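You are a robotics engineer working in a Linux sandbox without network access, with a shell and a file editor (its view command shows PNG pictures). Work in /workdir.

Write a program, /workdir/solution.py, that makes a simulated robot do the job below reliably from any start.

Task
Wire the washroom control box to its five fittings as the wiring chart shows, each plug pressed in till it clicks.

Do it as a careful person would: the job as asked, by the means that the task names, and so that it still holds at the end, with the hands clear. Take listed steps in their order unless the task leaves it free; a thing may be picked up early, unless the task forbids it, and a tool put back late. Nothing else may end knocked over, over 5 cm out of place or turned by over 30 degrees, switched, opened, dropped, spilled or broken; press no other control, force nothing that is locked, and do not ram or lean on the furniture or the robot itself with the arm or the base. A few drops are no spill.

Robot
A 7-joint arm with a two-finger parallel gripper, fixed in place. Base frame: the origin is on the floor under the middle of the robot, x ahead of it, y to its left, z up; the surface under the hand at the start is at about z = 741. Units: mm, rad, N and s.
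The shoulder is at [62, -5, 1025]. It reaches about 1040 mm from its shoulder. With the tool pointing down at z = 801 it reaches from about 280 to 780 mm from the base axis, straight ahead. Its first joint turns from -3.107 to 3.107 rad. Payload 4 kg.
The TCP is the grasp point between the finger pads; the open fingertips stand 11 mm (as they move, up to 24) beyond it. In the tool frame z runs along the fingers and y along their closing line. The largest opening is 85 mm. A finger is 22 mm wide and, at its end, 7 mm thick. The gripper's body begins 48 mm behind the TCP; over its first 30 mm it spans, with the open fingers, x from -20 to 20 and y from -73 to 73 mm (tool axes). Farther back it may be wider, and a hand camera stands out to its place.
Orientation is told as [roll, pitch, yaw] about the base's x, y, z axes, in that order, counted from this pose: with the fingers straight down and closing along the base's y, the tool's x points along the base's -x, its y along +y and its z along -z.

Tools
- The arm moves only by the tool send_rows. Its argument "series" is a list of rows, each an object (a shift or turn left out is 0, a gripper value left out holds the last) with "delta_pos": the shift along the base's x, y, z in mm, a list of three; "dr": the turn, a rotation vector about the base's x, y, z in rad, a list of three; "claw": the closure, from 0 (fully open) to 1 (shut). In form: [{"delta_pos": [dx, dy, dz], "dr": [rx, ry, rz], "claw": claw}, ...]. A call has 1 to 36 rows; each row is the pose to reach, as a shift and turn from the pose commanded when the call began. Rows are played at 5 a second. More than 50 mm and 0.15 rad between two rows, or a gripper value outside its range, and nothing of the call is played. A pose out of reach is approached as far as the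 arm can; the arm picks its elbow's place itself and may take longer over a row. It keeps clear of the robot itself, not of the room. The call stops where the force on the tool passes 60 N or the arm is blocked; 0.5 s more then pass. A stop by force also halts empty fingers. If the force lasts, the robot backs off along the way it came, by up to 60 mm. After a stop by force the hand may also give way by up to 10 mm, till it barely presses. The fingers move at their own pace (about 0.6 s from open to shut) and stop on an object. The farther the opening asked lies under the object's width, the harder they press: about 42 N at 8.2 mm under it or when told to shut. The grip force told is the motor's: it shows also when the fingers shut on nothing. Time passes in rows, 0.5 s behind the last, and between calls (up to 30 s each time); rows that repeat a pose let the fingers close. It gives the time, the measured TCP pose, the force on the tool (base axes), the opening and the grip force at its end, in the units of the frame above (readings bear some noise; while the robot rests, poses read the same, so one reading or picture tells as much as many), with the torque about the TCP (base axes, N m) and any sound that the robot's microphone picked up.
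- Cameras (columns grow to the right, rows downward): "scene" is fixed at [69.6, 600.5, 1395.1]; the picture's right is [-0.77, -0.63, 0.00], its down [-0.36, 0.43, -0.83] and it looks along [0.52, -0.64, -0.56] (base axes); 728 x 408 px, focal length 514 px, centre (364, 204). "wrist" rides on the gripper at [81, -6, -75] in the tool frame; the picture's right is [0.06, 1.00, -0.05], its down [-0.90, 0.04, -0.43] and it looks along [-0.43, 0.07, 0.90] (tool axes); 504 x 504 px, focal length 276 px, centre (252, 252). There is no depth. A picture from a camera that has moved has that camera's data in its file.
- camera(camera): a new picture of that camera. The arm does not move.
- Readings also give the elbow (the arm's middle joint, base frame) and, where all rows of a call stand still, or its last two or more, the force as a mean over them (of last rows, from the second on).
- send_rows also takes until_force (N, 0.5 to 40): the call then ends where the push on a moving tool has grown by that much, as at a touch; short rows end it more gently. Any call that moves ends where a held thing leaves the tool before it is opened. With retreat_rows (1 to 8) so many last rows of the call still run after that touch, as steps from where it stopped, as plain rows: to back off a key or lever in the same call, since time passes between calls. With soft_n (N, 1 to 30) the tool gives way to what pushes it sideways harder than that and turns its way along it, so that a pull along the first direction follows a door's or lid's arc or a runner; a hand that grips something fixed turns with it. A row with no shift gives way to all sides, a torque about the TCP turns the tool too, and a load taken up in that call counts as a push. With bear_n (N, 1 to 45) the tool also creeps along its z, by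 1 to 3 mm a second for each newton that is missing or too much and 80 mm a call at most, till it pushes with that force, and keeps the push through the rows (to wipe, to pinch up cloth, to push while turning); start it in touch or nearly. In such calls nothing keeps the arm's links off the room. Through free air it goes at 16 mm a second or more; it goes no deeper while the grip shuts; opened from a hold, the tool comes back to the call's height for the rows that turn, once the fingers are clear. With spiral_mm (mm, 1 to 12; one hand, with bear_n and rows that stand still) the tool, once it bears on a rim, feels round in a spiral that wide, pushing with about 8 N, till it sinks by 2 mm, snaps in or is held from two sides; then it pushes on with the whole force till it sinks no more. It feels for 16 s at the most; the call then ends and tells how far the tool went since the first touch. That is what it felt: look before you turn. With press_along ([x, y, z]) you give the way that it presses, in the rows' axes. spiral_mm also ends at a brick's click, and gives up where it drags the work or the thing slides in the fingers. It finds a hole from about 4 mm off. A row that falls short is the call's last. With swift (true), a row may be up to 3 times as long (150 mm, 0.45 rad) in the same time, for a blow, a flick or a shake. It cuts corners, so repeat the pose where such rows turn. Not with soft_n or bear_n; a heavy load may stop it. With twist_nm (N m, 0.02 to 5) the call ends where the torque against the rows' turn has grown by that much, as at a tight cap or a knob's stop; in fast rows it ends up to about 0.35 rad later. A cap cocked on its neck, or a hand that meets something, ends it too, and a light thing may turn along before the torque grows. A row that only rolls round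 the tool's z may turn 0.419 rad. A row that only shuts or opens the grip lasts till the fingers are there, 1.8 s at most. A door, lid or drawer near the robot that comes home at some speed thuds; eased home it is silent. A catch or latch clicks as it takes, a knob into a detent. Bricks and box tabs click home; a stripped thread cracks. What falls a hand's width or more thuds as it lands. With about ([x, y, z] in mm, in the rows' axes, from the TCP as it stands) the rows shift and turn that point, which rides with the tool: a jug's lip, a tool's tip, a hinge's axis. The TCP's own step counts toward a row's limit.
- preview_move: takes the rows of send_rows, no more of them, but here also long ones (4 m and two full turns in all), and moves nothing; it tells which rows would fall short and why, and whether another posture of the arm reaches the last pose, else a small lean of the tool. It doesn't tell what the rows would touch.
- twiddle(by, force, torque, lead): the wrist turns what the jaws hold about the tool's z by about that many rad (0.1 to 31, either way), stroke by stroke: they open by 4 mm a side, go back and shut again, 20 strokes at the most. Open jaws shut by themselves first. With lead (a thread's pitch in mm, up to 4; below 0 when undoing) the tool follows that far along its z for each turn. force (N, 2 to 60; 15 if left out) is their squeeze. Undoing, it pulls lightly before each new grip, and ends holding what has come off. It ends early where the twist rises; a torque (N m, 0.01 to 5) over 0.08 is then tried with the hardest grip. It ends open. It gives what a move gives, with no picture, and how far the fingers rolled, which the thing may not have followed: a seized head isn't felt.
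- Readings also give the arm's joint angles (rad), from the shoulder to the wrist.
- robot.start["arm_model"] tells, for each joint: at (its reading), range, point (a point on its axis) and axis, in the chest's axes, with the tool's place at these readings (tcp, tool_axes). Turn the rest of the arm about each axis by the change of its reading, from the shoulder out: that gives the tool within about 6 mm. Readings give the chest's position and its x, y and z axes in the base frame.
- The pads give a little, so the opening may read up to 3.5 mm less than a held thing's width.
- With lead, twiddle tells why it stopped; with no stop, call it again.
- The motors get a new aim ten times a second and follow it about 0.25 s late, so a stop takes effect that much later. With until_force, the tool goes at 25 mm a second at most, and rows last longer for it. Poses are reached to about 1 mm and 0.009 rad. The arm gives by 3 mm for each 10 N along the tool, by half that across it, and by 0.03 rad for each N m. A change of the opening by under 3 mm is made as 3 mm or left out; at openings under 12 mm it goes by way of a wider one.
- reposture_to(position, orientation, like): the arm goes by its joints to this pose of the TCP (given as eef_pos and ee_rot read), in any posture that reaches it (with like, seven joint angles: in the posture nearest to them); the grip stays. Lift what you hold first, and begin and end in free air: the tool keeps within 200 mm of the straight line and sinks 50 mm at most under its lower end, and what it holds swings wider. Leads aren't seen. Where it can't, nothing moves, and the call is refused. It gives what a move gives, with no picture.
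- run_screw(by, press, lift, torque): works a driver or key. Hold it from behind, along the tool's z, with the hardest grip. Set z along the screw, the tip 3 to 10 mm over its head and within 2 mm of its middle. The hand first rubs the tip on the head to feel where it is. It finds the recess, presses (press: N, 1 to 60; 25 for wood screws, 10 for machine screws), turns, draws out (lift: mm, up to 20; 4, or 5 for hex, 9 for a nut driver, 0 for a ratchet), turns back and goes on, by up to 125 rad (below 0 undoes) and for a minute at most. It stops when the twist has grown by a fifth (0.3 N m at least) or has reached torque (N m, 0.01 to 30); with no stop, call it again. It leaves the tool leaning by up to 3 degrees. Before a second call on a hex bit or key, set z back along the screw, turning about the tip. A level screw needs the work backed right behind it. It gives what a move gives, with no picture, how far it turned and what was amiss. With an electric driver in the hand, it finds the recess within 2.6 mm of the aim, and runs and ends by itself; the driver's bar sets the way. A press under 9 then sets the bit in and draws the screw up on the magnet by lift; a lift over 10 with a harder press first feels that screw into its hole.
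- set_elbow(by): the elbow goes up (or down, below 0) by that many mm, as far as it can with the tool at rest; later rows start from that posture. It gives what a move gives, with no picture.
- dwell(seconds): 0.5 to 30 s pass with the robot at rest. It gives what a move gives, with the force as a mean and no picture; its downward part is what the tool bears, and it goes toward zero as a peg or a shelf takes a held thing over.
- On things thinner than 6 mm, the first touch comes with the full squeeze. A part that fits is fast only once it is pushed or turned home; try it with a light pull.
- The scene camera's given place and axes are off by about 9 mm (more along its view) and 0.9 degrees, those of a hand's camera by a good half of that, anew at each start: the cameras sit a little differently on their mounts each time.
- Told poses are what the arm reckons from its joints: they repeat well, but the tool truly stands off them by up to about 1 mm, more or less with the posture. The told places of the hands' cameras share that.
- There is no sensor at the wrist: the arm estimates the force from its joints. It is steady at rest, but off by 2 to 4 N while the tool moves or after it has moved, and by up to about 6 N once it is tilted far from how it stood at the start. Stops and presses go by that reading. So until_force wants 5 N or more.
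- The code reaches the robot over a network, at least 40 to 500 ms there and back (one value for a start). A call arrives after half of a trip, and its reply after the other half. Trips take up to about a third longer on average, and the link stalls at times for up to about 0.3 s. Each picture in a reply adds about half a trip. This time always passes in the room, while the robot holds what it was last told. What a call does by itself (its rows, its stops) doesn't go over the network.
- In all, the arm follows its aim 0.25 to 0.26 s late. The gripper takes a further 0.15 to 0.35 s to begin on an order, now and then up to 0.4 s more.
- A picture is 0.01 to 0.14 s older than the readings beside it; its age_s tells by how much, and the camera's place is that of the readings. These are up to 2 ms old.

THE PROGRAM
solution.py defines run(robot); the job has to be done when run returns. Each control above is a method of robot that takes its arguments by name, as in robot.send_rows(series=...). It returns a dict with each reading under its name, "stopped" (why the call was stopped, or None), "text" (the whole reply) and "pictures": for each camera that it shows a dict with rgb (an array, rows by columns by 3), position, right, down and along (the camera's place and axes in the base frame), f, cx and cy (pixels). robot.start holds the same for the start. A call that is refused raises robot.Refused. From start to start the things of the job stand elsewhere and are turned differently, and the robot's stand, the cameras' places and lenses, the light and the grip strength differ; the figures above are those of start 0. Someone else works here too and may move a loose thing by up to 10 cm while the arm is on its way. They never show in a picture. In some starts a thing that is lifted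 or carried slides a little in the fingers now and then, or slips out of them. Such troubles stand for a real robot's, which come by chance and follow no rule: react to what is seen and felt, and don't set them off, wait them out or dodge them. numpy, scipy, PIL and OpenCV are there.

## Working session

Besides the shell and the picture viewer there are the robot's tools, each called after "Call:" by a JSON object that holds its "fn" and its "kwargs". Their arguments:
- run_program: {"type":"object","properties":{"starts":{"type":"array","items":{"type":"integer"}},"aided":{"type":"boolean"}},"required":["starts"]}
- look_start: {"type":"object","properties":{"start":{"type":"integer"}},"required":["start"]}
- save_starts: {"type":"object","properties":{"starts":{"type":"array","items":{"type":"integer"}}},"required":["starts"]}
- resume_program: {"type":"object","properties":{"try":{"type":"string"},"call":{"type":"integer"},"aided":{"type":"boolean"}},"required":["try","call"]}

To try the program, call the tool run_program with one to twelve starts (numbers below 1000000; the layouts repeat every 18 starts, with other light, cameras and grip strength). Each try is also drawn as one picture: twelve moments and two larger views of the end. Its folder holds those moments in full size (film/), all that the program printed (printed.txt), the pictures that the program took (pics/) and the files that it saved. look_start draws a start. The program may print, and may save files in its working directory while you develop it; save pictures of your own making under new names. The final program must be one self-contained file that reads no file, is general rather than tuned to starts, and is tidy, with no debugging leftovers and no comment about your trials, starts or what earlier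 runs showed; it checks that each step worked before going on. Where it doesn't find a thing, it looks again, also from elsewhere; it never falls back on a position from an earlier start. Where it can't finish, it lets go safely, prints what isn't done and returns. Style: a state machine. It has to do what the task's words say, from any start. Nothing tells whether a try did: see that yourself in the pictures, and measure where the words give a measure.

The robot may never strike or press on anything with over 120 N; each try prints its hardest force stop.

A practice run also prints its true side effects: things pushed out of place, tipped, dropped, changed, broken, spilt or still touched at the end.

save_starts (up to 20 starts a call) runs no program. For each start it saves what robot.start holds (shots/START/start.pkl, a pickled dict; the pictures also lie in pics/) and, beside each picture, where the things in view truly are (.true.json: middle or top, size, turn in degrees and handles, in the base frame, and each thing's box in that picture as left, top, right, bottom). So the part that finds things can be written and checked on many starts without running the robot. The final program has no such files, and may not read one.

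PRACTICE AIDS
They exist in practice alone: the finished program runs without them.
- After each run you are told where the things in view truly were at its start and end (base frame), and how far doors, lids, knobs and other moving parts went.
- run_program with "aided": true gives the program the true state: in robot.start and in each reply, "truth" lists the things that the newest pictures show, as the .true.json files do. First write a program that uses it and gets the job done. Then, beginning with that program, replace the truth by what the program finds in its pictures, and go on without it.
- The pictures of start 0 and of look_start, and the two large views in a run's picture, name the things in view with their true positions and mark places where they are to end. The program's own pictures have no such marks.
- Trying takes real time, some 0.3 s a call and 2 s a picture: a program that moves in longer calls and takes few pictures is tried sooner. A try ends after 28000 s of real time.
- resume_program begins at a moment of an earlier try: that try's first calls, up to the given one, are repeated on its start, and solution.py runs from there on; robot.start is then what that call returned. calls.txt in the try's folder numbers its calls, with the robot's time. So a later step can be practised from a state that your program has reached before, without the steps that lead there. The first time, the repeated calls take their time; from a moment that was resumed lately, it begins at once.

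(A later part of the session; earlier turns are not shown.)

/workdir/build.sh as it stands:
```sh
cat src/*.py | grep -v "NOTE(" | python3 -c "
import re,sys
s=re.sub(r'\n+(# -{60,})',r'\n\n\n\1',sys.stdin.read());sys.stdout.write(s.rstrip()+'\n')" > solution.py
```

View /workdir/v/a.png

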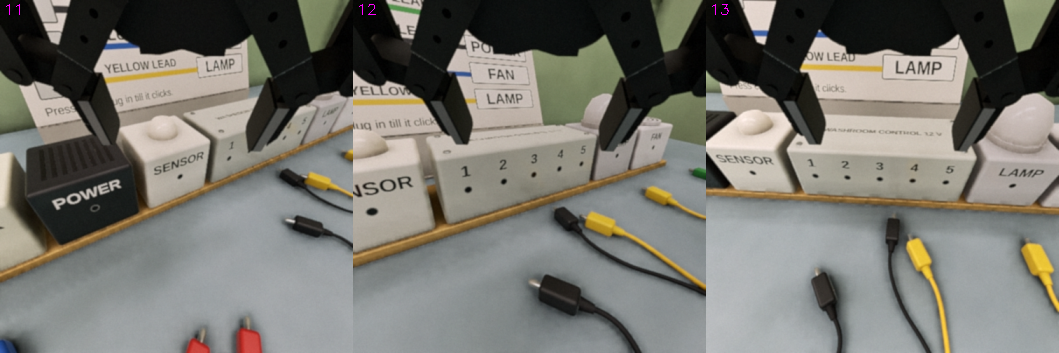

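Call:
{"fn": "run_program", "kwargs": {"starts": [600021,677716,655520], "aided": true}}

```text
start 600021: the program ran to its end; ended at 166 s after 118 calls; force stops 0; side effects: none; picture: runs/038_start600021/film.png
truly, at the start (base frame, mm): red lead middle [524.0, 366.0, 752.0]; red plug middle [652.0, 361.0, 755.0], turned -90.0 degrees; red plug middle [609.0, 291.0, 755.0], turned -114.0 degrees; green lead middle [411.0, -126.0, 751.0]; green plug middle [526.0, -119.0, 755.0], turned -101.0 degrees; green plug middle [519.0, -135.0, 755.0], turned -86.0 degrees; black lead middle [534.0, 155.0, 751.0]; black plug middle [629.0, 138.0, 755.0], turned -130.0 degrees; black plug middle [630.0, 51.0, 755.0], turned -126.0 degrees; blue lead middle [467.0, 458.0, 751.0]; blue plug middle [547.0, 460.0, 755.0], turned -101.0 degrees; blue plug middle [593.0, 417.0, 756.0], turned -128.0 degrees; yellow lead middle [511.0, -35.0, 751.0]; yellow plug middle [634.0, -43.0, 755.0], turned -97.0 degrees; yellow plug middle [607.0, -87.0, 755.0], turned -95.0 degrees
truly, at the end (base frame, mm): red lead middle [524.0, 366.0, 752.0]; red plug middle [652.0, 361.0, 755.0], turned -90.0 degrees; red plug middle [609.0, 291.0, 755.0], turned -114.0 degrees; green lead middle [411.0, -126.0, 751.0]; green plug middle [526.0, -119.0, 755.0], turned -101.0 degrees; green plug middle [519.0, -135.0, 755.0], turned -86.0 degrees; black lead middle [534.0, 155.0, 751.0]; black plug middle [629.0, 138.0, 755.0], turned -130.0 degrees; black plug middle [630.0, 51.0, 755.0], turned -126.0 degrees; blue lead middle [467.0, 458.0, 751.0]; blue plug middle [547.0, 460.0, 755.0], turned -101.0 degrees; blue plug middle [593.0, 417.0, 756.0], turned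 -128.0 degrees; yellow lead middle [511.0, -35.0, 751.0]; yellow plug middle [634.0, -43.0, 755.0], turned -97.0 degrees; yellow plug middle [607.0, -87.0, 755.0], turned -95.0 degrees
[3 0 4 2 6 9 7 8 5 1] [0.98 0.96 0.98 0.96 0.99 0.96 0.98 0.96 0.97 0.92] new labels 0
[3 0 4 2 6 9 7 8 5 1] [0.97 0.94 0.96 0.94 0.97 0.95 0.96 0.94 0.96 0.89] new labels 10
[3 0 4 2 6 9 7 8 5 1] [0.94 0.93 0.94 0.93 0.95 0.95 0.94 0.94 0.95 0.9 ] new labels 10
[3 0 4 2 6 9 7 8 5 1] [0.95 0.96 0.95 0.97 0.96 0.94 0.95 0.95 0.95 0.91] new labels 10
[3 0 4 2 6 9 7 8 5 1] [0.94 0.92 0.93 0.88 0.92 0.93 0.92 0.95 0.93 0.85] new labels 10
Not done: the chart could not be made out, so nothing is wired.

start 677716: the program ran to its end; ended at 237 s after 118 calls; force stops 0; side effects: none; picture: runs/038_start677716/film.png
truly, at the start (base frame, mm): red lead middle [455.0, 243.0, 736.0]; red plug middle [539.0, 303.0, 738.0], turned -89.0 degrees; red plug middle [593.0, 211.0, 739.0], turned -99.0 degrees; green lead middle [417.0, -200.0, 734.0]; green plug middle [457.0, -58.0, 738.0], turned -2.0 degrees; green plug middle [498.0, -162.0, 738.0], turned -11.0 degrees; black lead middle [494.0, 130.0, 737.0]; black plug middle [579.0, 158.0, 739.0], turned -95.0 degrees; black plug middle [627.0, 113.0, 738.0], turned -120.0 degrees; blue lead middle [533.0, 487.0, 733.0]; blue plug middle [661.0, 473.0, 738.0], turned -111.0 degrees; blue plug middle [603.0, 400.0, 738.0], turned -141.0 degrees; yellow lead middle [503.0, 85.0, 733.0]; yellow plug middle [626.0, 61.0, 738.0], turned -89.0 degrees; yellow plug middle [579.0, 3.0, 738.0], turned -143.0 degrees
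truly, at the end (base frame, mm): red lead middle [455.0, 243.0, 736.0]; red plug middle [539.0, 303.0, 738.0], turned -89.0 degrees; red plug middle [593.0, 211.0, 739.0], turned -99.0 degrees; green lead middle [417.0, -200.0, 734.0]; green plug middle [457.0, -58.0, 738.0], turned -2.0 degrees; green plug middle [498.0, -162.0, 738.0], turned -11.0 degrees; black lead middle [494.0, 130.0, 737.0]; black plug middle [579.0, 158.0, 739.0], turned -95.0 degrees; black plug middle [627.0, 113.0, 738.0], turned -120.0 degrees; blue lead middle [533.0, 487.0, 733.0]; blue plug middle [661.0, 473.0, 738.0], turned -111.0 degrees; blue plug middle [603.0, 400.0, 738.0], turned -141.0 degrees; yellow lead middle [503.0, 85.0, 733.0]; yellow plug middle [626.0, 61.0, 738.0], turned -89.0 degrees; yellow plug middle [579.0, 3.0, 738.0], turned -143.0 degrees
[3 0 4 2 6 9 7 8 5 1] [0.98 0.94 0.97 0.93 0.97 0.96 0.99 0.96 0.97 0.91] new labels 0
[3 0 4 2 6 9 7 8 5 1] [0.94 0.92 0.96 0.93 0.97 0.96 0.97 0.96 0.98 0.92] new labels 10
[3 0 4 2 6 9 7 8 5 1] [0.97 0.92 0.96 0.96 0.95 0.96 0.95 0.98 0.96 0.92] new labels 10
[3 0 4 2 6 9 7 8 5 1] [0.96 0.91 0.97 0.93 0.96 0.96 0.96 0.96 0.96 0.91] new labels 10
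[3 0 4 2 6 9 7 8 5 1] [0.95 0.92 0.96 0.92 0.96 0.95 0.94 0.95 0.95 0.92] new labels 10
Not done: the chart could not be made out, so nothing is wired.

start 655520: the program ran to its end; ended at 170 s after 118 calls; force stops 0; side effects: none; picture: runs/038_start655520/film.png
truly, at the start (base frame, mm): red lead middle [452.0, 188.0, 749.0]; red plug middle [481.0, 155.0, 754.0], turned -172.0 degrees; red plug middle [574.0, 145.0, 751.0], turned -127.0 degrees; green lead middle [444.0, -261.0, 748.0]; green plug middle [538.0, -217.0, 751.0], turned -63.0 degrees; green plug middle [562.0, -244.0, 751.0], turned -71.0 degrees; black lead middle [482.0, -50.0, 746.0]; black plug middle [614.0, -14.0, 751.0], turned -89.0 degrees; black plug middle [569.0, -70.0, 751.0], turned -50.0 degrees; blue lead middle [474.0, 305.0, 747.0]; blue plug middle [577.0, 316.0, 751.0], turned -115.0 degrees; blue plug middle [591.0, 233.0, 751.0], turned -108.0 degrees; yellow lead middle [492.0, -219.0, 746.0]; yellow plug middle [617.0, -151.0, 751.0], turned -69.0 degrees; yellow plug middle [593.0, -280.0, 751.0], turned -118.0 degrees
truly, at the end (base frame, mm): red lead middle [452.0, 188.0, 749.0]; red plug middle [481.0, 155.0, 754.0], turned -172.0 degrees; red plug middle [574.0, 145.0, 751.0], turned -127.0 degrees; green lead middle [444.0, -261.0, 748.0]; green plug middle [538.0, -217.0, 751.0], turned -63.0 degrees; green plug middle [562.0, -244.0, 751.0], turned -71.0 degrees; black lead middle [482.0, -50.0, 746.0]; black plug middle [614.0, -14.0, 751.0], turned -89.0 degrees; black plug middle [569.0, -70.0, 751.0], turned -50.0 degrees; blue lead middle [474.0, 305.0, 747.0]; blue plug middle [577.0, 316.0, 751.0], turned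 -115.0 degrees; blue plug middle [591.0, 233.0, 751.0], turned -108.0 degrees; yellow lead middle [492.0, -219.0, 746.0]; yellow plug middle [617.0, -151.0, 751.0], turned -69.0 degrees; yellow plug middle [593.0, -280.0, 751.0], turned -118.0 degrees
[3 0 4 2 6 9 7 8 5 1] [0.98 0.93 0.97 0.92 0.98 0.95 0.97 0.95 0.96 0.93] new labels 0
[3 0 4 2 6 9 7 8 5 1] [0.95 0.95 0.94 0.94 0.96 0.94 0.93 0.95 0.95 0.91] new labels 10
[3 0 4 2 6 9 7 8 5 1] [0.94 0.97 0.96 0.95 0.94 0.97 0.93 0.96 0.96 0.92] new labels 10
[3 0 4 2 6 9 7 8 5 1] [0.93 0.96 0.96 0.94 0.95 0.96 0.95 0.96 0.96 0.93] new labels 10
[3 0 4 2 6 9 7 8 5 1] [0.95 0.94 0.95 0.91 0.94 0.94 0.93 0.95 0.93 0.88] new labels 10
Not done: the chart could not be made out, so nothing is wired.
```

```bash
cd /workdir && sh build.sh && cp solution.py final_v4.py && diff final_v3.py final_v4.py; python3 -m py_compile solution.py && grep -n "NOTE\|open(\|pickle\|truth" solution.py; tail -5 solution.py; python3 -c "
import glob
used={d.split('start')[1] for d in glob.glob('runs/*_start*')}|{d.split('/')[1] for d in glob.glob('shots/*')}
N=[108000+k*(18*1111+1) for k in range(18)]
print(N,[n%18 for n in N],[n for n in N if str(n) in used])"
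```

```text
787,788c787,793
<     view = max(views, key=lambda view: sample(view.clear(), view.project(points)).mean() ** 20
<                * (socket - view.pose.p) @ row.R[:, 0] / np.sum((socket - view.pose.p) ** 2))
---
> 
>     def merit(view):
>         sight = socket - view.pose.p
>         unhidden = sample(view.clear(0.0), view.project(points)).mean()
>         return unhidden ** 20 * (unit(sight) @ row.R[:, 0]) ** 3 / np.linalg.norm(sight)
> 
>     view = max(views, key=merit)
1254,1255c1259,1266
<         for aside, distance in ((0, 440), (-90, 400), (90, 400), (0, 360), (0, 520)):
<             middle = self.bench.row.out([230, aside - 20, 230])
---
>         """Matches the chart to the sockets' labels. While a doubt is left, it looks at both anew."""
>         row = self.bench.row
>         for again, (aside, distance) in enumerate(((0, 440), (-90, 400), (90, 400), (0, 360), (0, 520))):
>             for k, socket in enumerate(self.bench.sockets if again else ()):
>                 choices = [(turn, dip, 0.6 * distance) for turn in (aside / 450, 0) for dip in (0.55, 0.7)]
>                 if scenes := self.pilot.look(socket + 20 * UP, choices):
>                     self.labels[k] = socket_label(scenes, row, socket)
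>             middle = row.out([230, aside - 20, 230])
        return State.DONE


def run(robot):
    Job(robot).run()
[108000, 127999, 147998, 167997, 187996, 207995, 227994, 247993, 267992, 287991, 307990, 327989, 347988, 367987, 387986, 407985, 427984, 447983] [0, 1, 2, 3, 4, 5, 6, 7, 8, 9, 10, 11, 12, 13, 14, 15, 16, 17] []
```

Call:
{"fn": "run_program", "kwargs": {"starts": [600021,108000,127999,147998,167997,187996,207995,227994,247993,267992]}}

```text
start 600021: the program ran to its end; ended at 1408 s after 569 calls; force stops 0; side effects: none; picture: runs/039_start600021/film.png
truly, at the start (base frame, mm): red lead middle [524.0, 366.0, 752.0]; red plug middle [652.0, 361.0, 755.0], turned -90.0 degrees; red plug middle [609.0, 291.0, 755.0], turned -114.0 degrees; green lead middle [411.0, -126.0, 751.0]; green plug middle [526.0, -119.0, 755.0], turned -101.0 degrees; green plug middle [519.0, -135.0, 755.0], turned -86.0 degrees; black lead middle [534.0, 155.0, 751.0]; black plug middle [629.0, 138.0, 755.0], turned -130.0 degrees; black plug middle [630.0, 51.0, 755.0], turned -126.0 degrees; blue lead middle [467.0, 458.0, 751.0]; blue plug middle [547.0, 460.0, 755.0], turned -101.0 degrees; blue plug middle [593.0, 417.0, 756.0], turned -128.0 degrees; yellow lead middle [511.0, -35.0, 751.0]; yellow plug middle [634.0, -43.0, 755.0], turned -97.0 degrees; yellow plug middle [607.0, -87.0, 755.0], turned -95.0 degrees
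truly, at the end (base frame, mm): red lead middle [624.0, 295.0, 771.0]; red plug middle [725.0, 439.0, 794.0], turned -92.0 degrees; red plug middle [714.0, 154.0, 794.0], turned -93.0 degrees; green lead middle [604.0, 169.0, 784.0]; green plug middle [712.0, 119.0, 794.0], turned 88.0 degrees; green plug middle [717.0, 240.0, 794.0], turned -92.0 degrees; black lead middle [618.0, 199.0, 770.0]; black plug middle [711.0, 84.0, 794.0], turned 87.0 degrees; black plug middle [720.0, 338.0, 794.0], turned -91.0 degrees; blue lead middle [607.0, -81.0, 779.0]; blue plug middle [701.0, -174.0, 794.0], turned 88.0 degrees; blue plug middle [710.0, 49.0, 794.0], turned -92.0 degrees; yellow lead middle [595.0, -31.0, 770.0]; yellow plug middle [708.0, 13.0, 796.0], turned -92.0 degrees; yellow plug middle [705.0, -71.0, 794.0], turned -92.0 degrees

start 108000: the program ran to its end; ended at 1177 s after 475 calls; force stops 0; side effects: none; picture: runs/039_start108000/film.png
truly, at the start (base frame, mm): red lead middle [435.0, 155.0, 744.0]; red plug middle [549.0, 147.0, 749.0], turned -114.0 degrees; red plug middle [542.0, 100.0, 749.0], turned -107.0 degrees; green lead middle [506.0, -312.0, 744.0]; green plug middle [589.0, -276.0, 749.0], turned -95.0 degrees; green plug middle [649.0, -317.0, 749.0], turned -65.0 degrees; black lead middle [481.0, -20.0, 744.0]; black plug middle [567.0, 42.0, 749.0], turned -77.0 degrees; black plug middle [594.0, 5.0, 749.0], turned -44.0 degrees; blue lead middle [497.0, 271.0, 744.0]; blue plug middle [589.0, 333.0, 749.0], turned -55.0 degrees; blue plug middle [609.0, 304.0, 749.0], turned -63.0 degrees; yellow lead middle [489.0, -44.0, 746.0]; yellow plug middle [624.0, -109.0, 749.0], turned -123.0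 degrees; yellow plug middle [513.0, -144.0, 749.0], turned -153.0 degrees
truly, at the end (base frame, mm): red lead middle [585.0, 235.0, 769.0]; red plug middle [669.0, 86.0, 791.0], turned -88.0 degrees; red plug middle [660.0, 364.0, 791.0], turned 92.0 degrees; green lead middle [558.0, 91.0, 785.0]; green plug middle [670.0, 48.0, 791.0], turned 35.0 degrees; green plug middle [666.0, 165.0, 791.0], turned -88.0 degrees; black lead middle [568.0, 140.0, 759.0]; black plug middle [663.0, 264.0, 790.0], turned -87.0 degrees; black plug middle [671.0, 10.0, 791.0], turned -89.0 degrees; blue lead middle [574.0, -121.0, 774.0]; blue plug middle [679.0, -248.0, 791.0], turned -88.0 degrees; blue plug middle [672.0, -29.0, 791.0], turned 92.0 degrees; yellow lead middle [580.0, -123.0, 768.0]; yellow plug middle [675.0, -146.0, 791.0], turned -88.0 degrees; yellow plug middle [673.0, -67.0, 791.0], turned -88.0 degrees

start 127999: the program ran to its end; ended at 1423 s after 557 calls; force stops 0; side effects: none; picture: runs/039_start127999/film.png
truly, at the start (base frame, mm): red lead middle [461.0, 127.0, 748.0]; red plug middle [558.0, 193.0, 752.0], turned -79.0 degrees; red plug middle [577.0, 116.0, 752.0], turned -47.0 degrees; green lead middle [484.0, -177.0, 747.0]; green plug middle [594.0, -208.0, 752.0], turned -115.0 degrees; green plug middle [560.0, -271.0, 752.0], turned -109.0 degrees; black lead middle [557.0, 95.0, 747.0]; black plug middle [680.0, 104.0, 752.0], turned -99.0 degrees; black plug middle [655.0, 83.0, 752.0], turned -85.0 degrees; blue lead middle [503.0, 369.0, 747.0]; blue plug middle [567.0, 439.0, 752.0], turned -79.0 degrees; blue plug middle [661.0, 327.0, 752.0], turned -105.0 degrees; yellow lead middle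 [489.0, -177.0, 752.0]; yellow plug middle [561.0, -85.0, 752.0], turned -55.0 degrees; yellow plug middle [625.0, -159.0, 752.0], turned -66.0 degrees
truly, at the end (base frame, mm): red lead middle [624.0, 239.0, 762.0]; red plug middle [728.0, 379.0, 790.0], turned -95.0 degrees; red plug middle [702.0, 94.0, 790.0], turned -96.0 degrees; green lead middle [614.0, 121.0, 767.0]; green plug middle [699.0, 60.0, 790.0], turned -95.0 degrees; green plug middle [710.0, 181.0, 790.0], turned -94.0 degrees; black lead middle [609.0, 163.0, 762.0]; black plug middle [719.0, 279.0, 790.0], turned -94.0 degrees; black plug middle [696.0, 26.0, 790.0], turned -96.0 degrees; blue lead middle [577.0, -105.0, 762.0]; blue plug middle [693.0, -9.0, 789.0], turned -95.0 degrees; blue plug middle [673.0, -231.0, 789.0], turned -95.0 degrees; yellow lead middle [592.0, -88.0, 767.0]; yellow plug middle [682.0, -129.0, 790.0], turned -96.0 degrees; yellow plug middle [690.0, -43.0, 790.0], turned -95.0 degrees

start 147998: the program ran to its end; ended at 2297 s after 953 calls; force stops 0; side effects: none; picture: runs/039_start147998/film.png
truly, at the start (base frame, mm): red lead middle [504.0, 288.0, 751.0]; red plug middle [599.0, 320.0, 756.0], turned -107.0 degrees; red plug middle [630.0, 197.0, 756.0], turned -117.0 degrees; green lead middle [410.0, -215.0, 751.0]; green plug middle [479.0, -100.0, 756.0], turned -30.0 degrees; green plug middle [476.0, -158.0, 756.0], turned -31.0 degrees; black lead middle [513.0, 56.0, 751.0]; black plug middle [627.0, 87.0, 756.0], turned -91.0 degrees; black plug middle [626.0, 23.0, 756.0], turned -90.0 degrees; blue lead middle [547.0, 457.0, 751.0]; blue plug middle [635.0, 455.0, 756.0], turned -123.0 degrees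; blue plug middle [673.0, 405.0, 756.0], turned -99.0 degrees; yellow lead middle [542.0, -16.0, 752.0]; yellow plug middle [614.0, -40.0, 756.0], turned -123.0 degrees; yellow plug middle [594.0, -156.0, 756.0], turned -123.0 degrees
truly, at the end (base frame, mm): red lead middle [601.0, 304.0, 786.0]; red plug middle [687.0, 146.0, 795.0], turned -93.0 degrees; red plug middle [700.0, 430.0, 795.0], turned 89.0 degrees; green lead middle [578.0, 160.0, 781.0]; green plug middle [686.0, 111.0, 795.0], turned 87.0 degrees; green plug middle [691.0, 232.0, 795.0], turned -92.0 degrees; black lead middle [593.0, 192.0, 775.0]; black plug middle [684.0, 76.0, 795.0], turned 87.0 degrees; black plug middle [695.0, 331.0, 795.0], turned -93.0 degrees; blue lead middle [573.0, -61.0, 769.0]; blue plug middle [683.0, 41.0, 795.0], turned -92.0 degrees; blue plug middle [673.0, -182.0, 795.0], turned -92.0 degrees; yellow lead middle [591.0, 9.0, 768.0]; yellow plug middle [681.0, 6.0, 795.0], turned -92.0 degrees; yellow plug middle [678.0, -79.0, 795.0], turned -92.0 degrees
Not done: 1 of the red lead's plugs could not be plugged in.

start 167997: the program ran to its end; ended at 1373 s after 556 calls; force stops 0; side effects: none; picture: runs/039_start167997/film.png
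truly, at the start (base frame, mm): red lead middle [518.0, 277.0, 741.0]; red plug middle [653.0, 309.0, 745.0], turned -90.0 degrees; red plug middle [614.0, 234.0, 745.0], turned -93.0 degrees; green lead middle [512.0, -206.0, 740.0]; green plug middle [612.0, -142.0, 745.0], turned -80.0 degrees; green plug middle [627.0, -198.0, 745.0], turned -63.0 degrees; black lead middle [556.0, 113.0, 741.0]; black plug middle [588.0, 300.0, 749.0], turned 7.0 degrees; black plug middle [681.0, -20.0, 745.0], turned -124.0 degrees; blue lead middle [457.0, 385.0, 741.0]; blue plug middle [534.0, 512.0, 745.0], turned -48.0 degrees; blue plug middle [553.0, 404.0, 745.0], turned -49.0 degrees; yellow lead middle [531.0, -41.0, 740.0]; yellow plug middle [641.0, -18.0, 745.0], turned -99.0 degrees; yellow plug middle [651.0, -74.0, 745.0], turned -81.0 degrees
truly, at the end (base frame, mm): red lead middle [627.0, 267.0, 780.0]; red plug middle [691.0, 162.0, 785.0], turned -129.0 degrees; red plug middle [669.0, 441.0, 785.0], turned -83.0 degrees; green lead middle [584.0, 162.0, 782.0]; green plug middle [694.0, 125.0, 786.0], turned -15.0 degrees; green plug middle [685.0, 243.0, 785.0], turned -86.0 degrees; black lead middle [588.0, 211.0, 754.0]; black plug middle [677.0, 341.0, 785.0], turned -84.0 degrees; black plug middle [697.0, 88.0, 785.0], turned -86.0 degrees; blue lead middle [604.0, -74.0, 756.0]; blue plug middle [700.0, 50.0, 785.0], turned -85.0 degrees; blue plug middle [717.0, -170.0, 785.0], turned -86.0 degrees; yellow lead middle [608.0, -26.0, 762.0]; yellow plug middle [709.0, -67.0, 785.0], turned -86.0 degrees; yellow plug middle [703.0, 13.0, 785.0], turned -85.0 degrees

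start 187996: the program ran to its end; ended at 1260 s after 507 calls; force stops 0; side effects: none; picture: runs/039_start187996/film.png
truly, at the start (base frame, mm): red lead middle [473.0, 191.0, 740.0]; red plug middle [610.0, 216.0, 743.0], turned -101.0 degrees; red plug middle [563.0, 119.0, 743.0], turned -122.0 degrees; green lead middle [477.0, -288.0, 738.0]; green plug middle [613.0, -288.0, 743.0], turned -100.0 degrees; green plug middle [557.0, -374.0, 743.0], turned -121.0 degrees; black lead middle [516.0, -9.0, 741.0]; black plug middle [658.0, 8.0, 743.0], turned -90.0 degrees; black plug middle [594.0, -65.0, 744.0], turned -107.0 degrees; blue lead middle [518.0, 278.0, 738.0]; blue plug middle [597.0, 367.0, 743.0], turned -88.0 degrees; blue plug middle [654.0, 263.0, 743.0], turned -83.0 degrees; yellow lead middle [447.0, -114.0, 739.0]; yellow plug middle [553.0, -119.0, 744.0], turned -128.0 degrees; yellow plug middle [539.0, -229.0, 743.0], turned -126.0 degrees
truly, at the end (base frame, mm): red lead middle [614.0, 168.0, 758.0]; red plug middle [698.0, 11.0, 783.0], turned -94.0 degrees; red plug middle [714.0, 293.0, 783.0], turned 87.0 degrees; green lead middle [594.0, 23.0, 781.0]; green plug middle [696.0, -25.0, 783.0], turned 81.0 degrees; green plug middle [703.0, 94.0, 783.0], turned -93.0 degrees; black lead middle [604.0, 69.0, 752.0]; black plug middle [708.0, 192.0, 783.0], turned -92.0 degrees; black plug middle [694.0, -62.0, 783.0], turned -94.0 degrees; blue lead middle [578.0, -196.0, 757.0]; blue plug middle [692.0, -98.0, 783.0], turned -93.0 degrees; blue plug middle [679.0, -319.0, 783.0], turned -93.0 degrees; yellow lead middle [579.0, -185.0, 756.0]; yellow plug middle [690.0, -135.0, 783.0],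 turned -93.0 degrees; yellow plug middle [685.0, -217.0, 783.0], turned -93.0 degrees

start 207995: the program ran to its end; ended at 1186 s after 485 calls; force stops 0; side effects: none; picture: runs/039_start207995/film.png
truly, at the start (base frame, mm): red lead middle [552.0, 157.0, 748.0]; red plug middle [666.0, 233.0, 752.0], turned -62.0 degrees; red plug middle [654.0, 154.0, 752.0], turned -60.0 degrees; green lead middle [531.0, -201.0, 749.0]; green plug middle [598.0, -181.0, 752.0], turned -115.0 degrees; green plug middle [681.0, -259.0, 752.0], turned -108.0 degrees; black lead middle [490.0, 89.0, 747.0]; black plug middle [608.0, 100.0, 752.0], turned -101.0 degrees; black plug middle [597.0, 37.0, 752.0], turned -100.0 degrees; blue lead middle [523.0, 389.0, 747.0]; blue plug middle [644.0, 410.0, 752.0], turned -97.0 degrees; blue plug middle [627.0, 362.0, 752.0], turned -79.0 degrees; yellow lead middle [497.0, -98.0, 747.0]; yellow plug middle [570.0, -5.0, 752.0], turned -63.0 degrees; yellow plug middle [616.0, -72.0, 752.0], turned -50.0 degrees
truly, at the end (base frame, mm): red lead middle [594.0, 253.0, 774.0]; red plug middle [697.0, 111.0, 791.0], turned -87.0 degrees; red plug middle [678.0, 394.0, 792.0], turned 94.0 degrees; green lead middle [607.0, 111.0, 771.0]; green plug middle [699.0, 75.0, 791.0], turned -86.0 degrees; green plug middle [691.0, 195.0, 791.0], turned -86.0 degrees; black lead middle [601.0, 182.0, 771.0]; black plug middle [701.0, 40.0, 791.0], turned -87.0 degrees; black plug middle [685.0, 294.0, 791.0], turned 94.0 degrees; blue lead middle [617.0, -138.0, 772.0]; blue plug middle [718.0, -218.0, 791.0], turned 94.0 degrees; blue plug middle [704.0, 4.0, 791.0], turned -86.0 degrees; yellow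 lead middle [613.0, -58.0, 770.0]; yellow plug middle [711.0, -115.0, 791.0], turned -87.0 degrees; yellow plug middle [706.0, -32.0, 790.0], turned -86.0 degrees

start 227994: the program ran to its end; ended at 1134 s after 465 calls; force stops 0; side effects: none; picture: runs/039_start227994/film.png
truly, at the start (base frame, mm): red lead middle [508.0, 98.0, 738.0]; red plug middle [582.0, 191.0, 742.0], turned -54.0 degrees; red plug middle [619.0, 139.0, 742.0], turned -54.0 degrees; green lead middle [532.0, -337.0, 737.0]; green plug middle [603.0, -250.0, 742.0], turned -62.0 degrees; green plug middle [637.0, -288.0, 742.0], turned -44.0 degrees; black lead middle [470.0, 11.0, 738.0]; black plug middle [588.0, 28.0, 742.0], turned -100.0 degrees; black plug middle [577.0, -36.0, 742.0], turned -97.0 degrees; blue lead middle [381.0, 343.0, 737.0]; blue plug middle [484.0, 411.0, 742.0], turned -76.0 degrees; blue plug middle [499.0, 323.0, 742.0], turned -66.0 degrees; yellow lead middle [508.0, -127.0, 738.0]; yellow plug middle [623.0, -61.0, 742.0], turned -68.0 degrees; yellow plug middle [621.0, -181.0, 742.0], turned -78.0 degrees
truly, at the end (base frame, mm): red lead middle [567.0, 240.0, 759.0]; red plug middle [671.0, 94.0, 780.0], turned -86.0 degrees; red plug middle [649.0, 378.0, 781.0], turned 95.0 degrees; green lead middle [558.0, 120.0, 755.0]; green plug middle [664.0, 180.0, 780.0], turned -86.0 degrees; green plug middle [674.0, 59.0, 780.0], turned -86.0 degrees; black lead middle [569.0, 160.0, 761.0]; black plug middle [676.0, 24.0, 781.0], turned -86.0 degrees; black plug middle [656.0, 278.0, 781.0], turned 95.0 degrees; blue lead middle [583.0, -124.0, 757.0]; blue plug middle [679.0, -11.0, 781.0], turned -85.0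 degrees; blue plug middle [696.0, -233.0, 781.0], turned -86.0 degrees; yellow lead middle [576.0, -79.0, 753.0]; yellow plug middle [682.0, -45.0, 781.0], turned -86.0 degrees; yellow plug middle [688.0, -130.0, 781.0], turned -85.0 degrees

start 247993: the program ran to its end; ended at 1440 s after 505 calls; force stops 0; side effects: none; picture: runs/039_start247993/film.png
truly, at the start (base frame, mm): red lead middle [506.0, 322.0, 741.0]; red plug middle [586.0, 275.0, 745.0], turned -156.0 degrees; red plug middle [612.0, 240.0, 745.0], turned -114.0 degrees; green lead middle [467.0, -238.0, 741.0]; green plug middle [534.0, -251.0, 745.0], turned -121.0 degrees; green plug middle [613.0, -255.0, 745.0], turned -87.0 degrees; black lead middle [535.0, 103.0, 740.0]; black plug middle [598.0, 118.0, 745.0], turned -102.0 degrees; black plug middle [671.0, 145.0, 745.0], turned -80.0 degrees; blue lead middle [435.0, 402.0, 741.0]; blue plug middle [538.0, 329.0, 745.0], turned -127.0 degrees; blue plug middle [503.0, 329.0, 745.0], turned -125.0 degrees; yellow lead middle [497.0, -144.0, 740.0]; yellow plug middle [613.0, -123.0, 745.0], turned -100.0 degrees; yellow plug middle [606.0, -185.0, 745.0], turned -87.0 degrees
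truly, at the end (base frame, mm): red lead middle [602.0, 241.0, 755.0]; red plug middle [709.0, 378.0, 786.0], turned -94.0 degrees; red plug middle [684.0, 100.0, 786.0], turned -97.0 degrees; green lead middle [575.0, 133.0, 758.0]; green plug middle [691.0, 180.0, 786.0], turned -95.0 degrees; green plug middle [681.0, 62.0, 786.0], turned -95.0 degrees; black lead middle [592.0, 171.0, 761.0]; black plug middle [700.0, 279.0, 786.0], turned -94.0 degrees; black plug middle [678.0, 25.0, 786.0], turned -96.0 degrees; blue lead middle [564.0, -94.0, 761.0]; blue plug middle [674.0, -12.0, 786.0], turned -95.0 degrees; blue plug middle [655.0, -232.0, 786.0], turned -95.0 degrees; yellow lead middle [558.0, -85.0, 757.0]; yellow plug middle [671.0, -49.0, 786.0], turned -95.0 degrees; yellow plug middle [664.0, -130.0, 786.0], turned -95.0 degrees

start 267992: the program ran to its end; ended at 1588 s after 565 calls; force stops 0; side effects: none; picture: runs/039_start267992/film.png
truly, at the start (base frame, mm): red lead middle [452.0, 293.0, 752.0]; red plug middle [537.0, 241.0, 754.0], turned -140.0 degrees; red plug middle [525.0, 201.0, 754.0], turned -127.0 degrees; green lead middle [543.0, -366.0, 749.0]; green plug middle [661.0, -309.0, 754.0], turned -89.0 degrees; green plug middle [654.0, -386.0, 754.0], turned -68.0 degrees; black lead middle [511.0, -2.0, 749.0]; black plug middle [584.0, 60.0, 754.0], turned -50.0 degrees; black plug middle [656.0, 3.0, 754.0], turned -88.0 degrees; blue lead middle [515.0, 397.0, 749.0]; blue plug middle [641.0, 405.0, 754.0], turned -57.0 degrees; blue plug middle [595.0, 362.0, 754.0], turned -63.0 degrees; yellow lead middle [528.0, -125.0, 749.0]; yellow plug middle [633.0, -28.0, 754.0], turned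 -61.0 degrees; yellow plug middle [647.0, -153.0, 754.0], turned -86.0 degrees
truly, at the end (base frame, mm): red lead middle [573.0, 237.0, 768.0]; red plug middle [653.0, 377.0, 796.0], turned -84.0 degrees; red plug middle [677.0, 102.0, 795.0], turned -87.0 degrees; green lead middle [561.0, 115.0, 768.0]; green plug middle [670.0, 179.0, 795.0], turned -85.0 degrees; green plug middle [680.0, 62.0, 796.0], turned -85.0 degrees; black lead middle [570.0, 143.0, 767.0]; black plug middle [662.0, 277.0, 796.0], turned -85.0 degrees; black plug middle [683.0, 24.0, 795.0], turned -86.0 degrees; blue lead middle [594.0, -151.0, 773.0]; blue plug middle [706.0, -234.0, 796.0], turned 95.0 degrees; blue plug middle [687.0, -16.0, 795.0], turned -85.0 degrees; yellow lead middle [583.0, -105.0, 767.0]; yellow plug middle [690.0, -54.0, 796.0], turned -85.0 degrees; yellow plug middle [697.0, -131.0, 796.0], turned -85.0 degrees
```

View /workdir/runs/039_start147998/film.png

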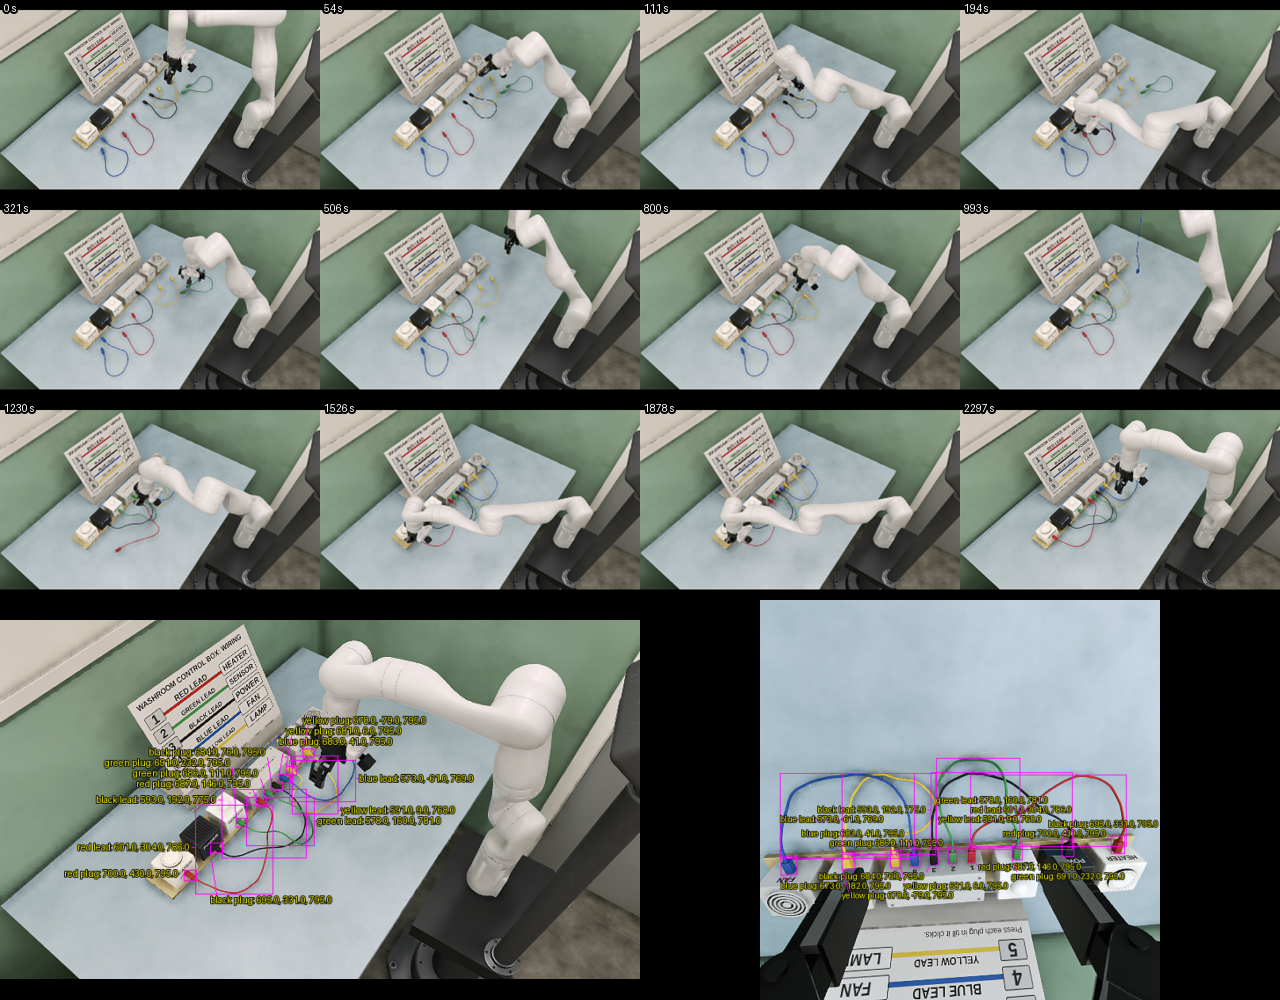

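```bash
cd /workdir && sed -n 200,545p src/j_job.py
```

```text
        def repeats(tool):
            return sum(np.linalg.norm(tool.p - miss.p) < 12 and abs(tool.R[:, 1] @ miss.R[:, 1]) > 0.95
                       for miss in self.misses)

        upright = Pose(self.plug.pose.p, pointing(self.plug.yaw, self.plug.slope))
        ranked = rank_grasps(self.plug, self.closeups, self.bench)
        for _, grasp in sorted(ranked, key=lambda pair: pair[0] + 10 * repeats(pair[1].tool)):
            pushing = [self.bench.entering(socket, 22) @ upright.inverse() @ grasp.tool
                       for socket in self.wanted()[self.plug.colour] if grasp.for_socket]
            if (self.pilot.allows(grasp.tool, grasp.opening, 3)
                    and self.pilot.allows(self.hover(grasp.tool), grasp.opening)
                    and self.pilot.allows(self.pilot.raised(grasp.tool, 150), grasp.opening)
                    and all(self.arm.joints_for(tool) is not None for tool in pushing)):
                return grasp
        return None

    @staticmethod
    def hover(tool):
        return tool.shifted(-50 * tool.R[:, 2])

    def inspect(self):
        """Looks at the plug from three sides and plans how to take it."""
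        colour, place = self.plug.colour, self.plug.pose.p
        self.tries[colour] += 1
        self.since_click += 1
        self.closeups = []
        aslant, above = ((1.2, 0.95), (0.8, 0.9), (0.5, 0.8)), ((0, 1.25), (0, 1.1), (0, 0.9), (0, 0.7))
        for side, angles in ((-1, aslant), (0, above), (1, aslant)):
            self.closeups += self.pilot.look(place, [(side * turn, dip, distance) for turn, dip in angles
                                                     for distance in (215, 250, 290)])
        plugs = self.loose_plugs(self.closeups, colour, place)[:len(self.wanted()[colour])]
        guess = min(plugs, key=lambda plug: np.linalg.norm(plug.pose.p - place), default=self.plug)
        if len(self.closeups) < 2 or not self.measure_plug(guess):
            return self.start_over()
        self.grasp = self.plan_grasp()
        return State.PICK if self.grasp else self.start_over()

    def pick(self):
        """Makes sure that the plug is still there, goes down, grips and checks the grip."""
        arm, grasp = self.arm, self.grasp
        arm.grip(grasp.opening)
        if not self.pilot.travel(self.hover(grasp.tool)):
            self.misses.append(grasp.tool)
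            return self.start_over()
        scene, before = Scene(self.camera.shoot(), self.bench.frame), self.plug
        if before.likeness(scene)[0] > min(before.likeness(earlier)[0] for earlier in self.closeups) - 0.35:
            self.closeups.append(scene)
            self.plug = before.fitted([scene], LYING, 2.0) if grasp.for_socket else before
        elif all(np.linalg.norm(before.pose.p - place) > 4 for place in self.doubts):
            self.doubts.append(before.pose.p)
            return self.start_over()
        plug = self.plug
        upright = Pose([*plug.pose.p[:2], before.pose.p[2]], pointing(plug.yaw, before.slope))
        target = upright @ Pose(before.pose.p, pointing(before.yaw, before.slope)).inverse() @ grasp.tool
        arm.aim = arm.pose
        arm.move(target, step=4, until_force=8)
        if np.linalg.norm(arm.pose.p - target.p) < 2.5:
            arm.grip(0)
            self.held = Pose(arm.pose.into(upright.p), target.R.T @ upright.R)
            if not grasp.for_socket and arm.opening > 1:
                return State.LAY_DOWN
            if grasp.for_socket and 2 * plug.half - 1.5 < arm.opening < 2 * plug.extent(target.R[:, 1]) + 1.5:
                self.held.p[1] = 0.0
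                if abs(before.roll) < 0.1:
                    self.widths.append(arm.opening)
                    self.bench.half = np.median(self.widths) / 2
                return State.TAKE_UP
            arm.grip(grasp.opening)
        self.misses.append(grasp.tool)
        arm.move(self.hover(target), step=10)
        return self.start_over()

    def holding(self, plug_pose):
        """The tool's pose that puts the held plug at this pose."""
        return plug_pose @ self.held.inverse()

    def tow(self, *targets):
        """Moves with a lead in the hand, and gives up where it snags twice. Tells if the hand got there."""
        arm, snags = self.arm, []
        poses = arm.path(targets, step=12)
        while poses:
            if arm.play(poses[:18], until_force=9):
                if arm.opening < 1 or any(arm.aim.distance(snag) < 40 for snag in snags):
                    return False
                snags.append(arm.aim)
                poses = arm.path(poses[np.argmin([arm.aim.distance(pose) for pose in poses[:18]]):], step=12)
            else:
                poses = poses[18:]
            if arm.aim.p[2] > self.bench.table + 60:
                arm.regain_posture()
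        return True

    def plug_sits_well(self):
        """Looks at the plug in the hand. A small shift up or down is taken into account."""
        scene = Scene(self.camera.shoot(), self.bench.frame, margin=0)
        meant = scene.tool @ self.held
        found = self.plug.at(meant @ Pose(np.zeros(3), rot([0.6 * self.plug.roll, 0, 0])))
        found = found.fitted([scene], (1.0, 0.5, 1.5, 0.02 + abs(self.plug.roll), 0.02, 0.02, 0.03), 4.0)
        drop = meant.into(found.pose.out([Plug.PIN * found.half, 0, 0]))[2]
        self.held = self.held @ Pose([0, 0, drop], np.eye(3))
        NOTE('in hand', round(drop, 1), meant.into(found.pose.p), round(found.likeness(scene)[0], 2))
        return found.likeness(scene)[0] > 0.6 and abs(drop) < 4

    def holds_plug(self):
        return self.arm.opening > 1.5 * self.bench.half

    def take_up(self):
        """Lifts the plug forward and nose up, so that a cord that lay across its boot slides off."""
        arm, bench = self.arm, self.bench
        now = self.plug.at(arm.aim @ self.held)
        course = [arm.aim.shifted(-30 * arm.aim.R[:, 2])]
        if max(burdens(self.plug, self.closeups, bench).values()) > 1.5:
            x, y, _ = bench.frame.into(now.pose.p + 50 * heading(now.yaw))
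            ahead = bench.frame.out([min(x, -70), y, 0]) - now.pose.p
            tilted = (self.holding(Pose(now.pose.p + ahead + height * UP, pointing(now.yaw, slope)))
                      for height, slope in ((100, 0.9), (85, 0.7), (70, 0.5)))
            course = [arm.aim.shifted(8 * UP), arm.aim.shifted(0.7 * ahead + 25 * UP),
                      *itertools.islice((tool for tool in tilted if self.pilot.allows(tool, 15, 10)), 1)]
            NOTE('shed', len(course))
        if not self.tow(*course):
            return State.LAY_DOWN
        return self.way_on()

    def way_on(self):
        """With a lead's first plug in the hand, the lead is lifted clear before it is plugged in."""
        return State.LIFT_CLEAR if len(self.wanted()[self.plug.colour]) == 2 else State.CARRY

    def unplug(self):
        """Takes the plug as it was held when it went into its socket, and pulls it out."""
        arm, bench = self.arm, self.bench
        self.tries[self.plug.colour] += 1
        self.since_click = 0
        tool = self.pressed_at[self.socket].shifted(self.plug.pose.p - bench.home(self.socket).p)
        above = tool.shifted(bench.row.R @ [-16, 0, 70])
        self.grasp = Grasp(tool, 2 * bench.half + 12, True)
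        self.survey()
        self.closeups = []
        arm.grip(self.grasp.opening)
        if not self.pilot.travel(above):
            return self.start_over()
        if not arm.move(tool, step=4, until_force=8):
            arm.grip(0)
            self.held = arm.pose.inverse() @ self.plug.pose
            gone = not self.holds_plug()
            if not arm.move(tool.shifted(-40 * bench.row.R[:, 0]), step=2) and (gone or self.holds_plug()):
                arm.heard("pop")
                bench.seated.remove(self.socket)
                return State.LET_GO if gone else self.way_on()
            arm.move(tool, step=2)
            arm.grip(self.grasp.opening)
        arm.move(above, step=20)
        return State.CHECK

    def dangling(self, point):
        """The tool's pose from which the held lead hangs down from the point, or None out of reach."""
        for slope in np.arange(0, 1.1, 0.2):
            tool = self.holding(Pose(point, pointing(self.bench.yaw, slope)) @ Pose([45, 0, 0], np.eye(3)))
            tool = tool.shifted(11 * self.bench.row.R[:, 0])
            if self.arm.joints_for(tool.shifted(15 * UP)) is not None:
                return tool
        return None

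    def lift_clear(self):
        """Lifts the whole lead off the table, so that it slides out from among the others."""
        frame = self.bench.frame
        place = lifting_place(self.plug, self.overview, self.bench)
        x, y, _ = np.clip(frame.into(place), (-220, -360, 0), (-100, 360, 0))
        low = self.holding(Pose(frame.out([x, y, 130]), frame.R))
        tops = (self.dangling(frame.out([x - back, share * y, self.bench.length + 50]))
                for share in (1, 0.8, 0.5) for back in (50, 0, 100))
        top = next(filter(None, tops), None)
        return State.PAY_OUT if top and self.tow(low, top) else State.LAY_DOWN

    def pay_out(self):
        """Sets the hanging plug on bare table and draws the cord aside, so that the plug lies down."""
        colour = self.plug.colour
        for landing in rank_landings(self.overview, self.bench, colour, self.wiring[colour]):
            course = [self.dangling(landing.place + aside * landing.way + (self.bench.length - drop) * UP)
                      for aside, drop in ((-23, -50), (-23, 30), (90, 70), (190, 150))]
            if all(course):
                self.socket = landing.socket
                NOTE('landing', self.socket, self.bench.frame.into(landing.place), np.degrees(np.arctan2(-landing.way[1], -landing.way[0])).round(), self.bench.length)
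                done = self.tow(course[0]) and not self.arm.move(*course[1:], step=12, until_force=9)
                return State.CARRY if done else State.LAY_DOWN
        return State.CARRY

    def carry(self):
        """Brings the plug over the other leads in front of its socket."""
        arm, row = self.arm, self.bench.row
        x, y, z = row.into((arm.aim @ self.held).p)
        clear = arm.aim.shifted(row.R @ [min(-100 - x, 0), 0, max(35 - z, 0)])
        before = self.holding(self.bench.entering(self.socket, -85, self.NOSE_UP)).shifted(35 * UP)
        ready = self.tow(clear, before) and self.holds_plug() and self.plug_sits_well()
        return State.INSERT if ready else State.LAY_DOWN

    def feel_for_socket(self):
        arm = self.arm
        tip = (arm.pose @ self.held).out([Plug.PIN * self.bench.half, 0, 0])
        arm.play([arm.aim] * 3, bear_n=28, spiral_mm=3, press_along=self.bench.row.R[:, 0].tolist(),
                 about=(tip - arm.pose.p).tolist())

    def push(self, force):
        self.arm.move(self.arm.aim.shifted(self.bench.row.R @ [22, 0, 4]), step=1.5, until_force=force)

    def ease_off(self):
        """Draws back till the hand barely presses, each time by as much as the arm gives way."""
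        arm, axis = self.arm, self.bench.row.R[:, 0]
        for _ in range(12):
            if arm.force @ axis > -6:
                break
            arm.move(arm.aim.shifted(0.15 * (arm.force @ axis) * axis), rest=1)
            NOTE('ease', arm.force, self.bench.row.into(arm.pose.p))
        arm.aim = arm.pose

    def insert(self):
        """Feels for the socket and presses till the plug clicks; where it jams, at other slopes."""
        arm, axis = self.arm, self.bench.row.R[:, 0]

        def at(depth, slope=0.0):
            return self.holding(self.bench.entering(self.socket, depth, self.NOSE_UP + slope))

        arm.move(at(-28).shifted(30 * UP), at(-22), step=15, rest=1)
        for slope in (0.0, -0.09, 0.09):
            arm.aim = arm.pose
            arm.move(at(-6, slope), step=5, until_force=8)
            arm.heard("snap")
            for effort in (lambda: arm.move(at(14, slope), step=1.5, until_force=7),
                           self.feel_for_socket, lambda: self.push(38), self.ease_off):
                effort()
                if arm.heard("snap"):
                    return State.RELEASE
            arm.move(arm.aim.shifted(-18 * axis), step=4)
            if not self.holds_plug():
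                break
        arm.move(at(-60).shifted(35 * UP), step=15)
        return State.LAY_DOWN

    def look_at_socket(self, dips=(1.15, 1.05, 0.95)):
        return self.pilot.look(self.bench.mouth(self.socket).out([-13, 0, 0]), [(0, dip, 220) for dip in dips])

    def release(self):
        """Presses the clicked plug fully home, lets go, draws the fingers out and notes how the plug sits."""
        arm, axis = self.arm, self.bench.row.R[:, 0]
        if arm.force @ axis > -12:
            self.push(15)
        self.ease_off()
        self.pressed_at[self.socket] = arm.pose
        arm.grip(2 * self.bench.half + 9)
        NOTE('opened', arm.force, self.bench.row.into(arm.pose.p))
        arm.move(arm.aim.shifted(70 * UP - 16 * axis), step=20)
        self.bench.seated.add(self.socket)
        self.misses, self.since_click = [], 0
        for scene in self.look_at_socket():
            self.stood_out[self.socket] = standing_out(self.plug.colour, self.bench.mouth(self.socket), scene)
        return self.start_over()

    def lay_down(self):
        """Lays the held plug on bare table, pointing at the board, to take it anew from there."""
        arm, bench = self.arm, self.bench
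        if arm.opening < 1:
            return State.LET_GO
        now = self.plug.at(arm.pose @ self.held)
        places, room = free_places(self.overview + self.closeups, bench, bench.row.R[:, 0])
        merit = (np.minimum(room, 26) - 0.07 * np.linalg.norm(places - now.pose.p, axis=1)
                 - 0.03 * np.linalg.norm(places - bench.entering(self.socket, -110).p, axis=1))
        for mate in bench.sockets[list(bench.seated.intersection(self.wiring[now.colour]))]:
            merit -= 0.3 * np.maximum(np.linalg.norm(places - mate, axis=1) - 340, 0)
        turn = wrap(bench.yaw - now.yaw)
        turn -= np.clip(turn, -0.7, 0.7)
        goals = (Pose(place + (bench.half + 1) * UP, rot((now.yaw + share * turn) * UP))
                 for share in (1, 0.7, 0.4, 0) for place in places[np.argsort(-merit)[:60:3]])
        down = next((tool for tool in map(self.holding, goals) if self.pilot.allows(tool, 30, 10)
                     and abs(arm.joints_for(tool)[6] - arm.joints[6]) < 2.9), arm.aim)
        tips = down.out(box_corners((-11, -8, tip_reach(0)), (11, 8, 0)))
        down = down.shifted(UP * max(bench.table + 2 - tips[:, 2].min(), 0))
        self.tow(self.pilot.raised(arm.aim, 55), self.pilot.raised(arm.aim, 85), down.shifted(60 * UP))
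        arm.move(arm.aim.shifted(UP * (down.p[2] - arm.aim.p[2])), step=4, until_force=8)
        self.plug = self.plug.at(arm.pose @ self.held)
        arm.grip(max(arm.opening + 10, 20))
        arm.move(self.hover(arm.aim), step=15)
        self.misses.append(self.grasp.tool)
        self.survey()
        return State.INSPECT if self.since_click % 4 else State.CHOOSE

    # -------- the end

    def come_out(self, colour, scene):
        """How far the plug has come out of its socket since it was pressed home."""
        usual = np.median(list(self.stood_out.values()))
        then = np.clip(self.stood_out.get(self.socket, usual), usual - 0.5, usual + 0.5)
        NOTE('stood', round(usual, 1), round(self.stood_out.get(self.socket, usual) - usual, 1))
        return standing_out(colour, self.bench.mouth(self.socket), scene) - then

    def check(self):
        """Looks at every socket that took a plug. One that has lost it is wired again, and a plug
        that has been tugged part way out is pressed in anew."""
        bench = self.bench
        colours = {socket: colour for colour, sockets in self.wiring.items() for socket in sockets}
        for socket in sorted(bench.seated):
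            self.socket, colour = socket, colours[socket]
            steep = self.look_at_socket()
            scenes = steep + self.look_at_socket((0.8, 0.7))
            if not scenes:
                continue
            gap = max(self.come_out(colour, *steep), 0.0) if steep and self.stood_out else 0.0
            self.plug = Plug(colour, bench.home(socket).shifted(-gap * bench.row.R[:, 0]), bench.half)
            NOTE('check', socket, round(gap, 1), [round(float(self.plug.likeness(scene)[0]), 2) for scene in scenes])
            there = np.mean([self.plug.likeness(scene) for scene in scenes]) > 0.3
            if there and gap > self.LOOSE and self.tries[colour] < self.TRIES:
                return State.UNPLUG
            if gap > self.LOOSE or not there:
                bench.seated.remove(socket)
        return self.start_over() if self.hopeful() else State.WITHDRAW

    def let_go(self):
        """After a mishap: puts down what may still be in the hand, then takes stock."""
        arm, bench = self.arm, self.bench
        if not self.tries:
            return State.FIND_SOCKETS
        if arm.opening > 1 and arm.reading["grasp_force"] > 5:
            x, _, z = bench.frame.into(arm.pose.p)
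            back = arm.aim.shifted(bench.row.R @ [min(-80 - x, 0), 0, 0])
            arm.move(back, back.shifted(min(32 - z, 0) * UP), step=5, until_force=10)
        arm.grip(max(arm.opening, 28))
        return self.start_over()

    def withdraw(self):
        if self.pilot:
            self.pilot.open_wide()
            self.pilot.stand_back()
        return State.REPORT

    def report(self):
        if not self.wiring:
            missing = "chart" if self.bench else "sockets"
            print(f"Not done: the {missing} could not be made out, so nothing is wired.")
        for colour, sockets in self.wanted().items():
            print(f"Not done: {len(sockets)} of the {colour} lead's plugs could not be plugged in.")
        return State.DONE


def run(robot):
    Job(robot).run()
```

Call:
{"fn": "save_starts", "kwargs": {"starts": [108000,127999,147998,167997,187996,207995,227994,247993,267992]}}

```text
shots/108000: start.pkl, pics/000_scene.true.json, pics/000_wrist.true.json
shots/127999: start.pkl, pics/000_scene.true.json, pics/000_wrist.true.json
shots/147998: start.pkl, pics/000_scene.true.json, pics/000_wrist.true.json
shots/167997: start.pkl, pics/000_scene.true.json, pics/000_wrist.true.json
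shots/187996: start.pkl, pics/000_scene.true.json, pics/000_wrist.true.json
shots/207995: start.pkl, pics/000_scene.true.json, pics/000_wrist.true.json
shots/227994: start.pkl, pics/000_scene.true.json, pics/000_wrist.true.json
shots/247993: start.pkl, pics/000_scene.true.json, pics/000_wrist.true.json
shots/267992: start.pkl, pics/000_scene.true.json, pics/000_wrist.true.json
```

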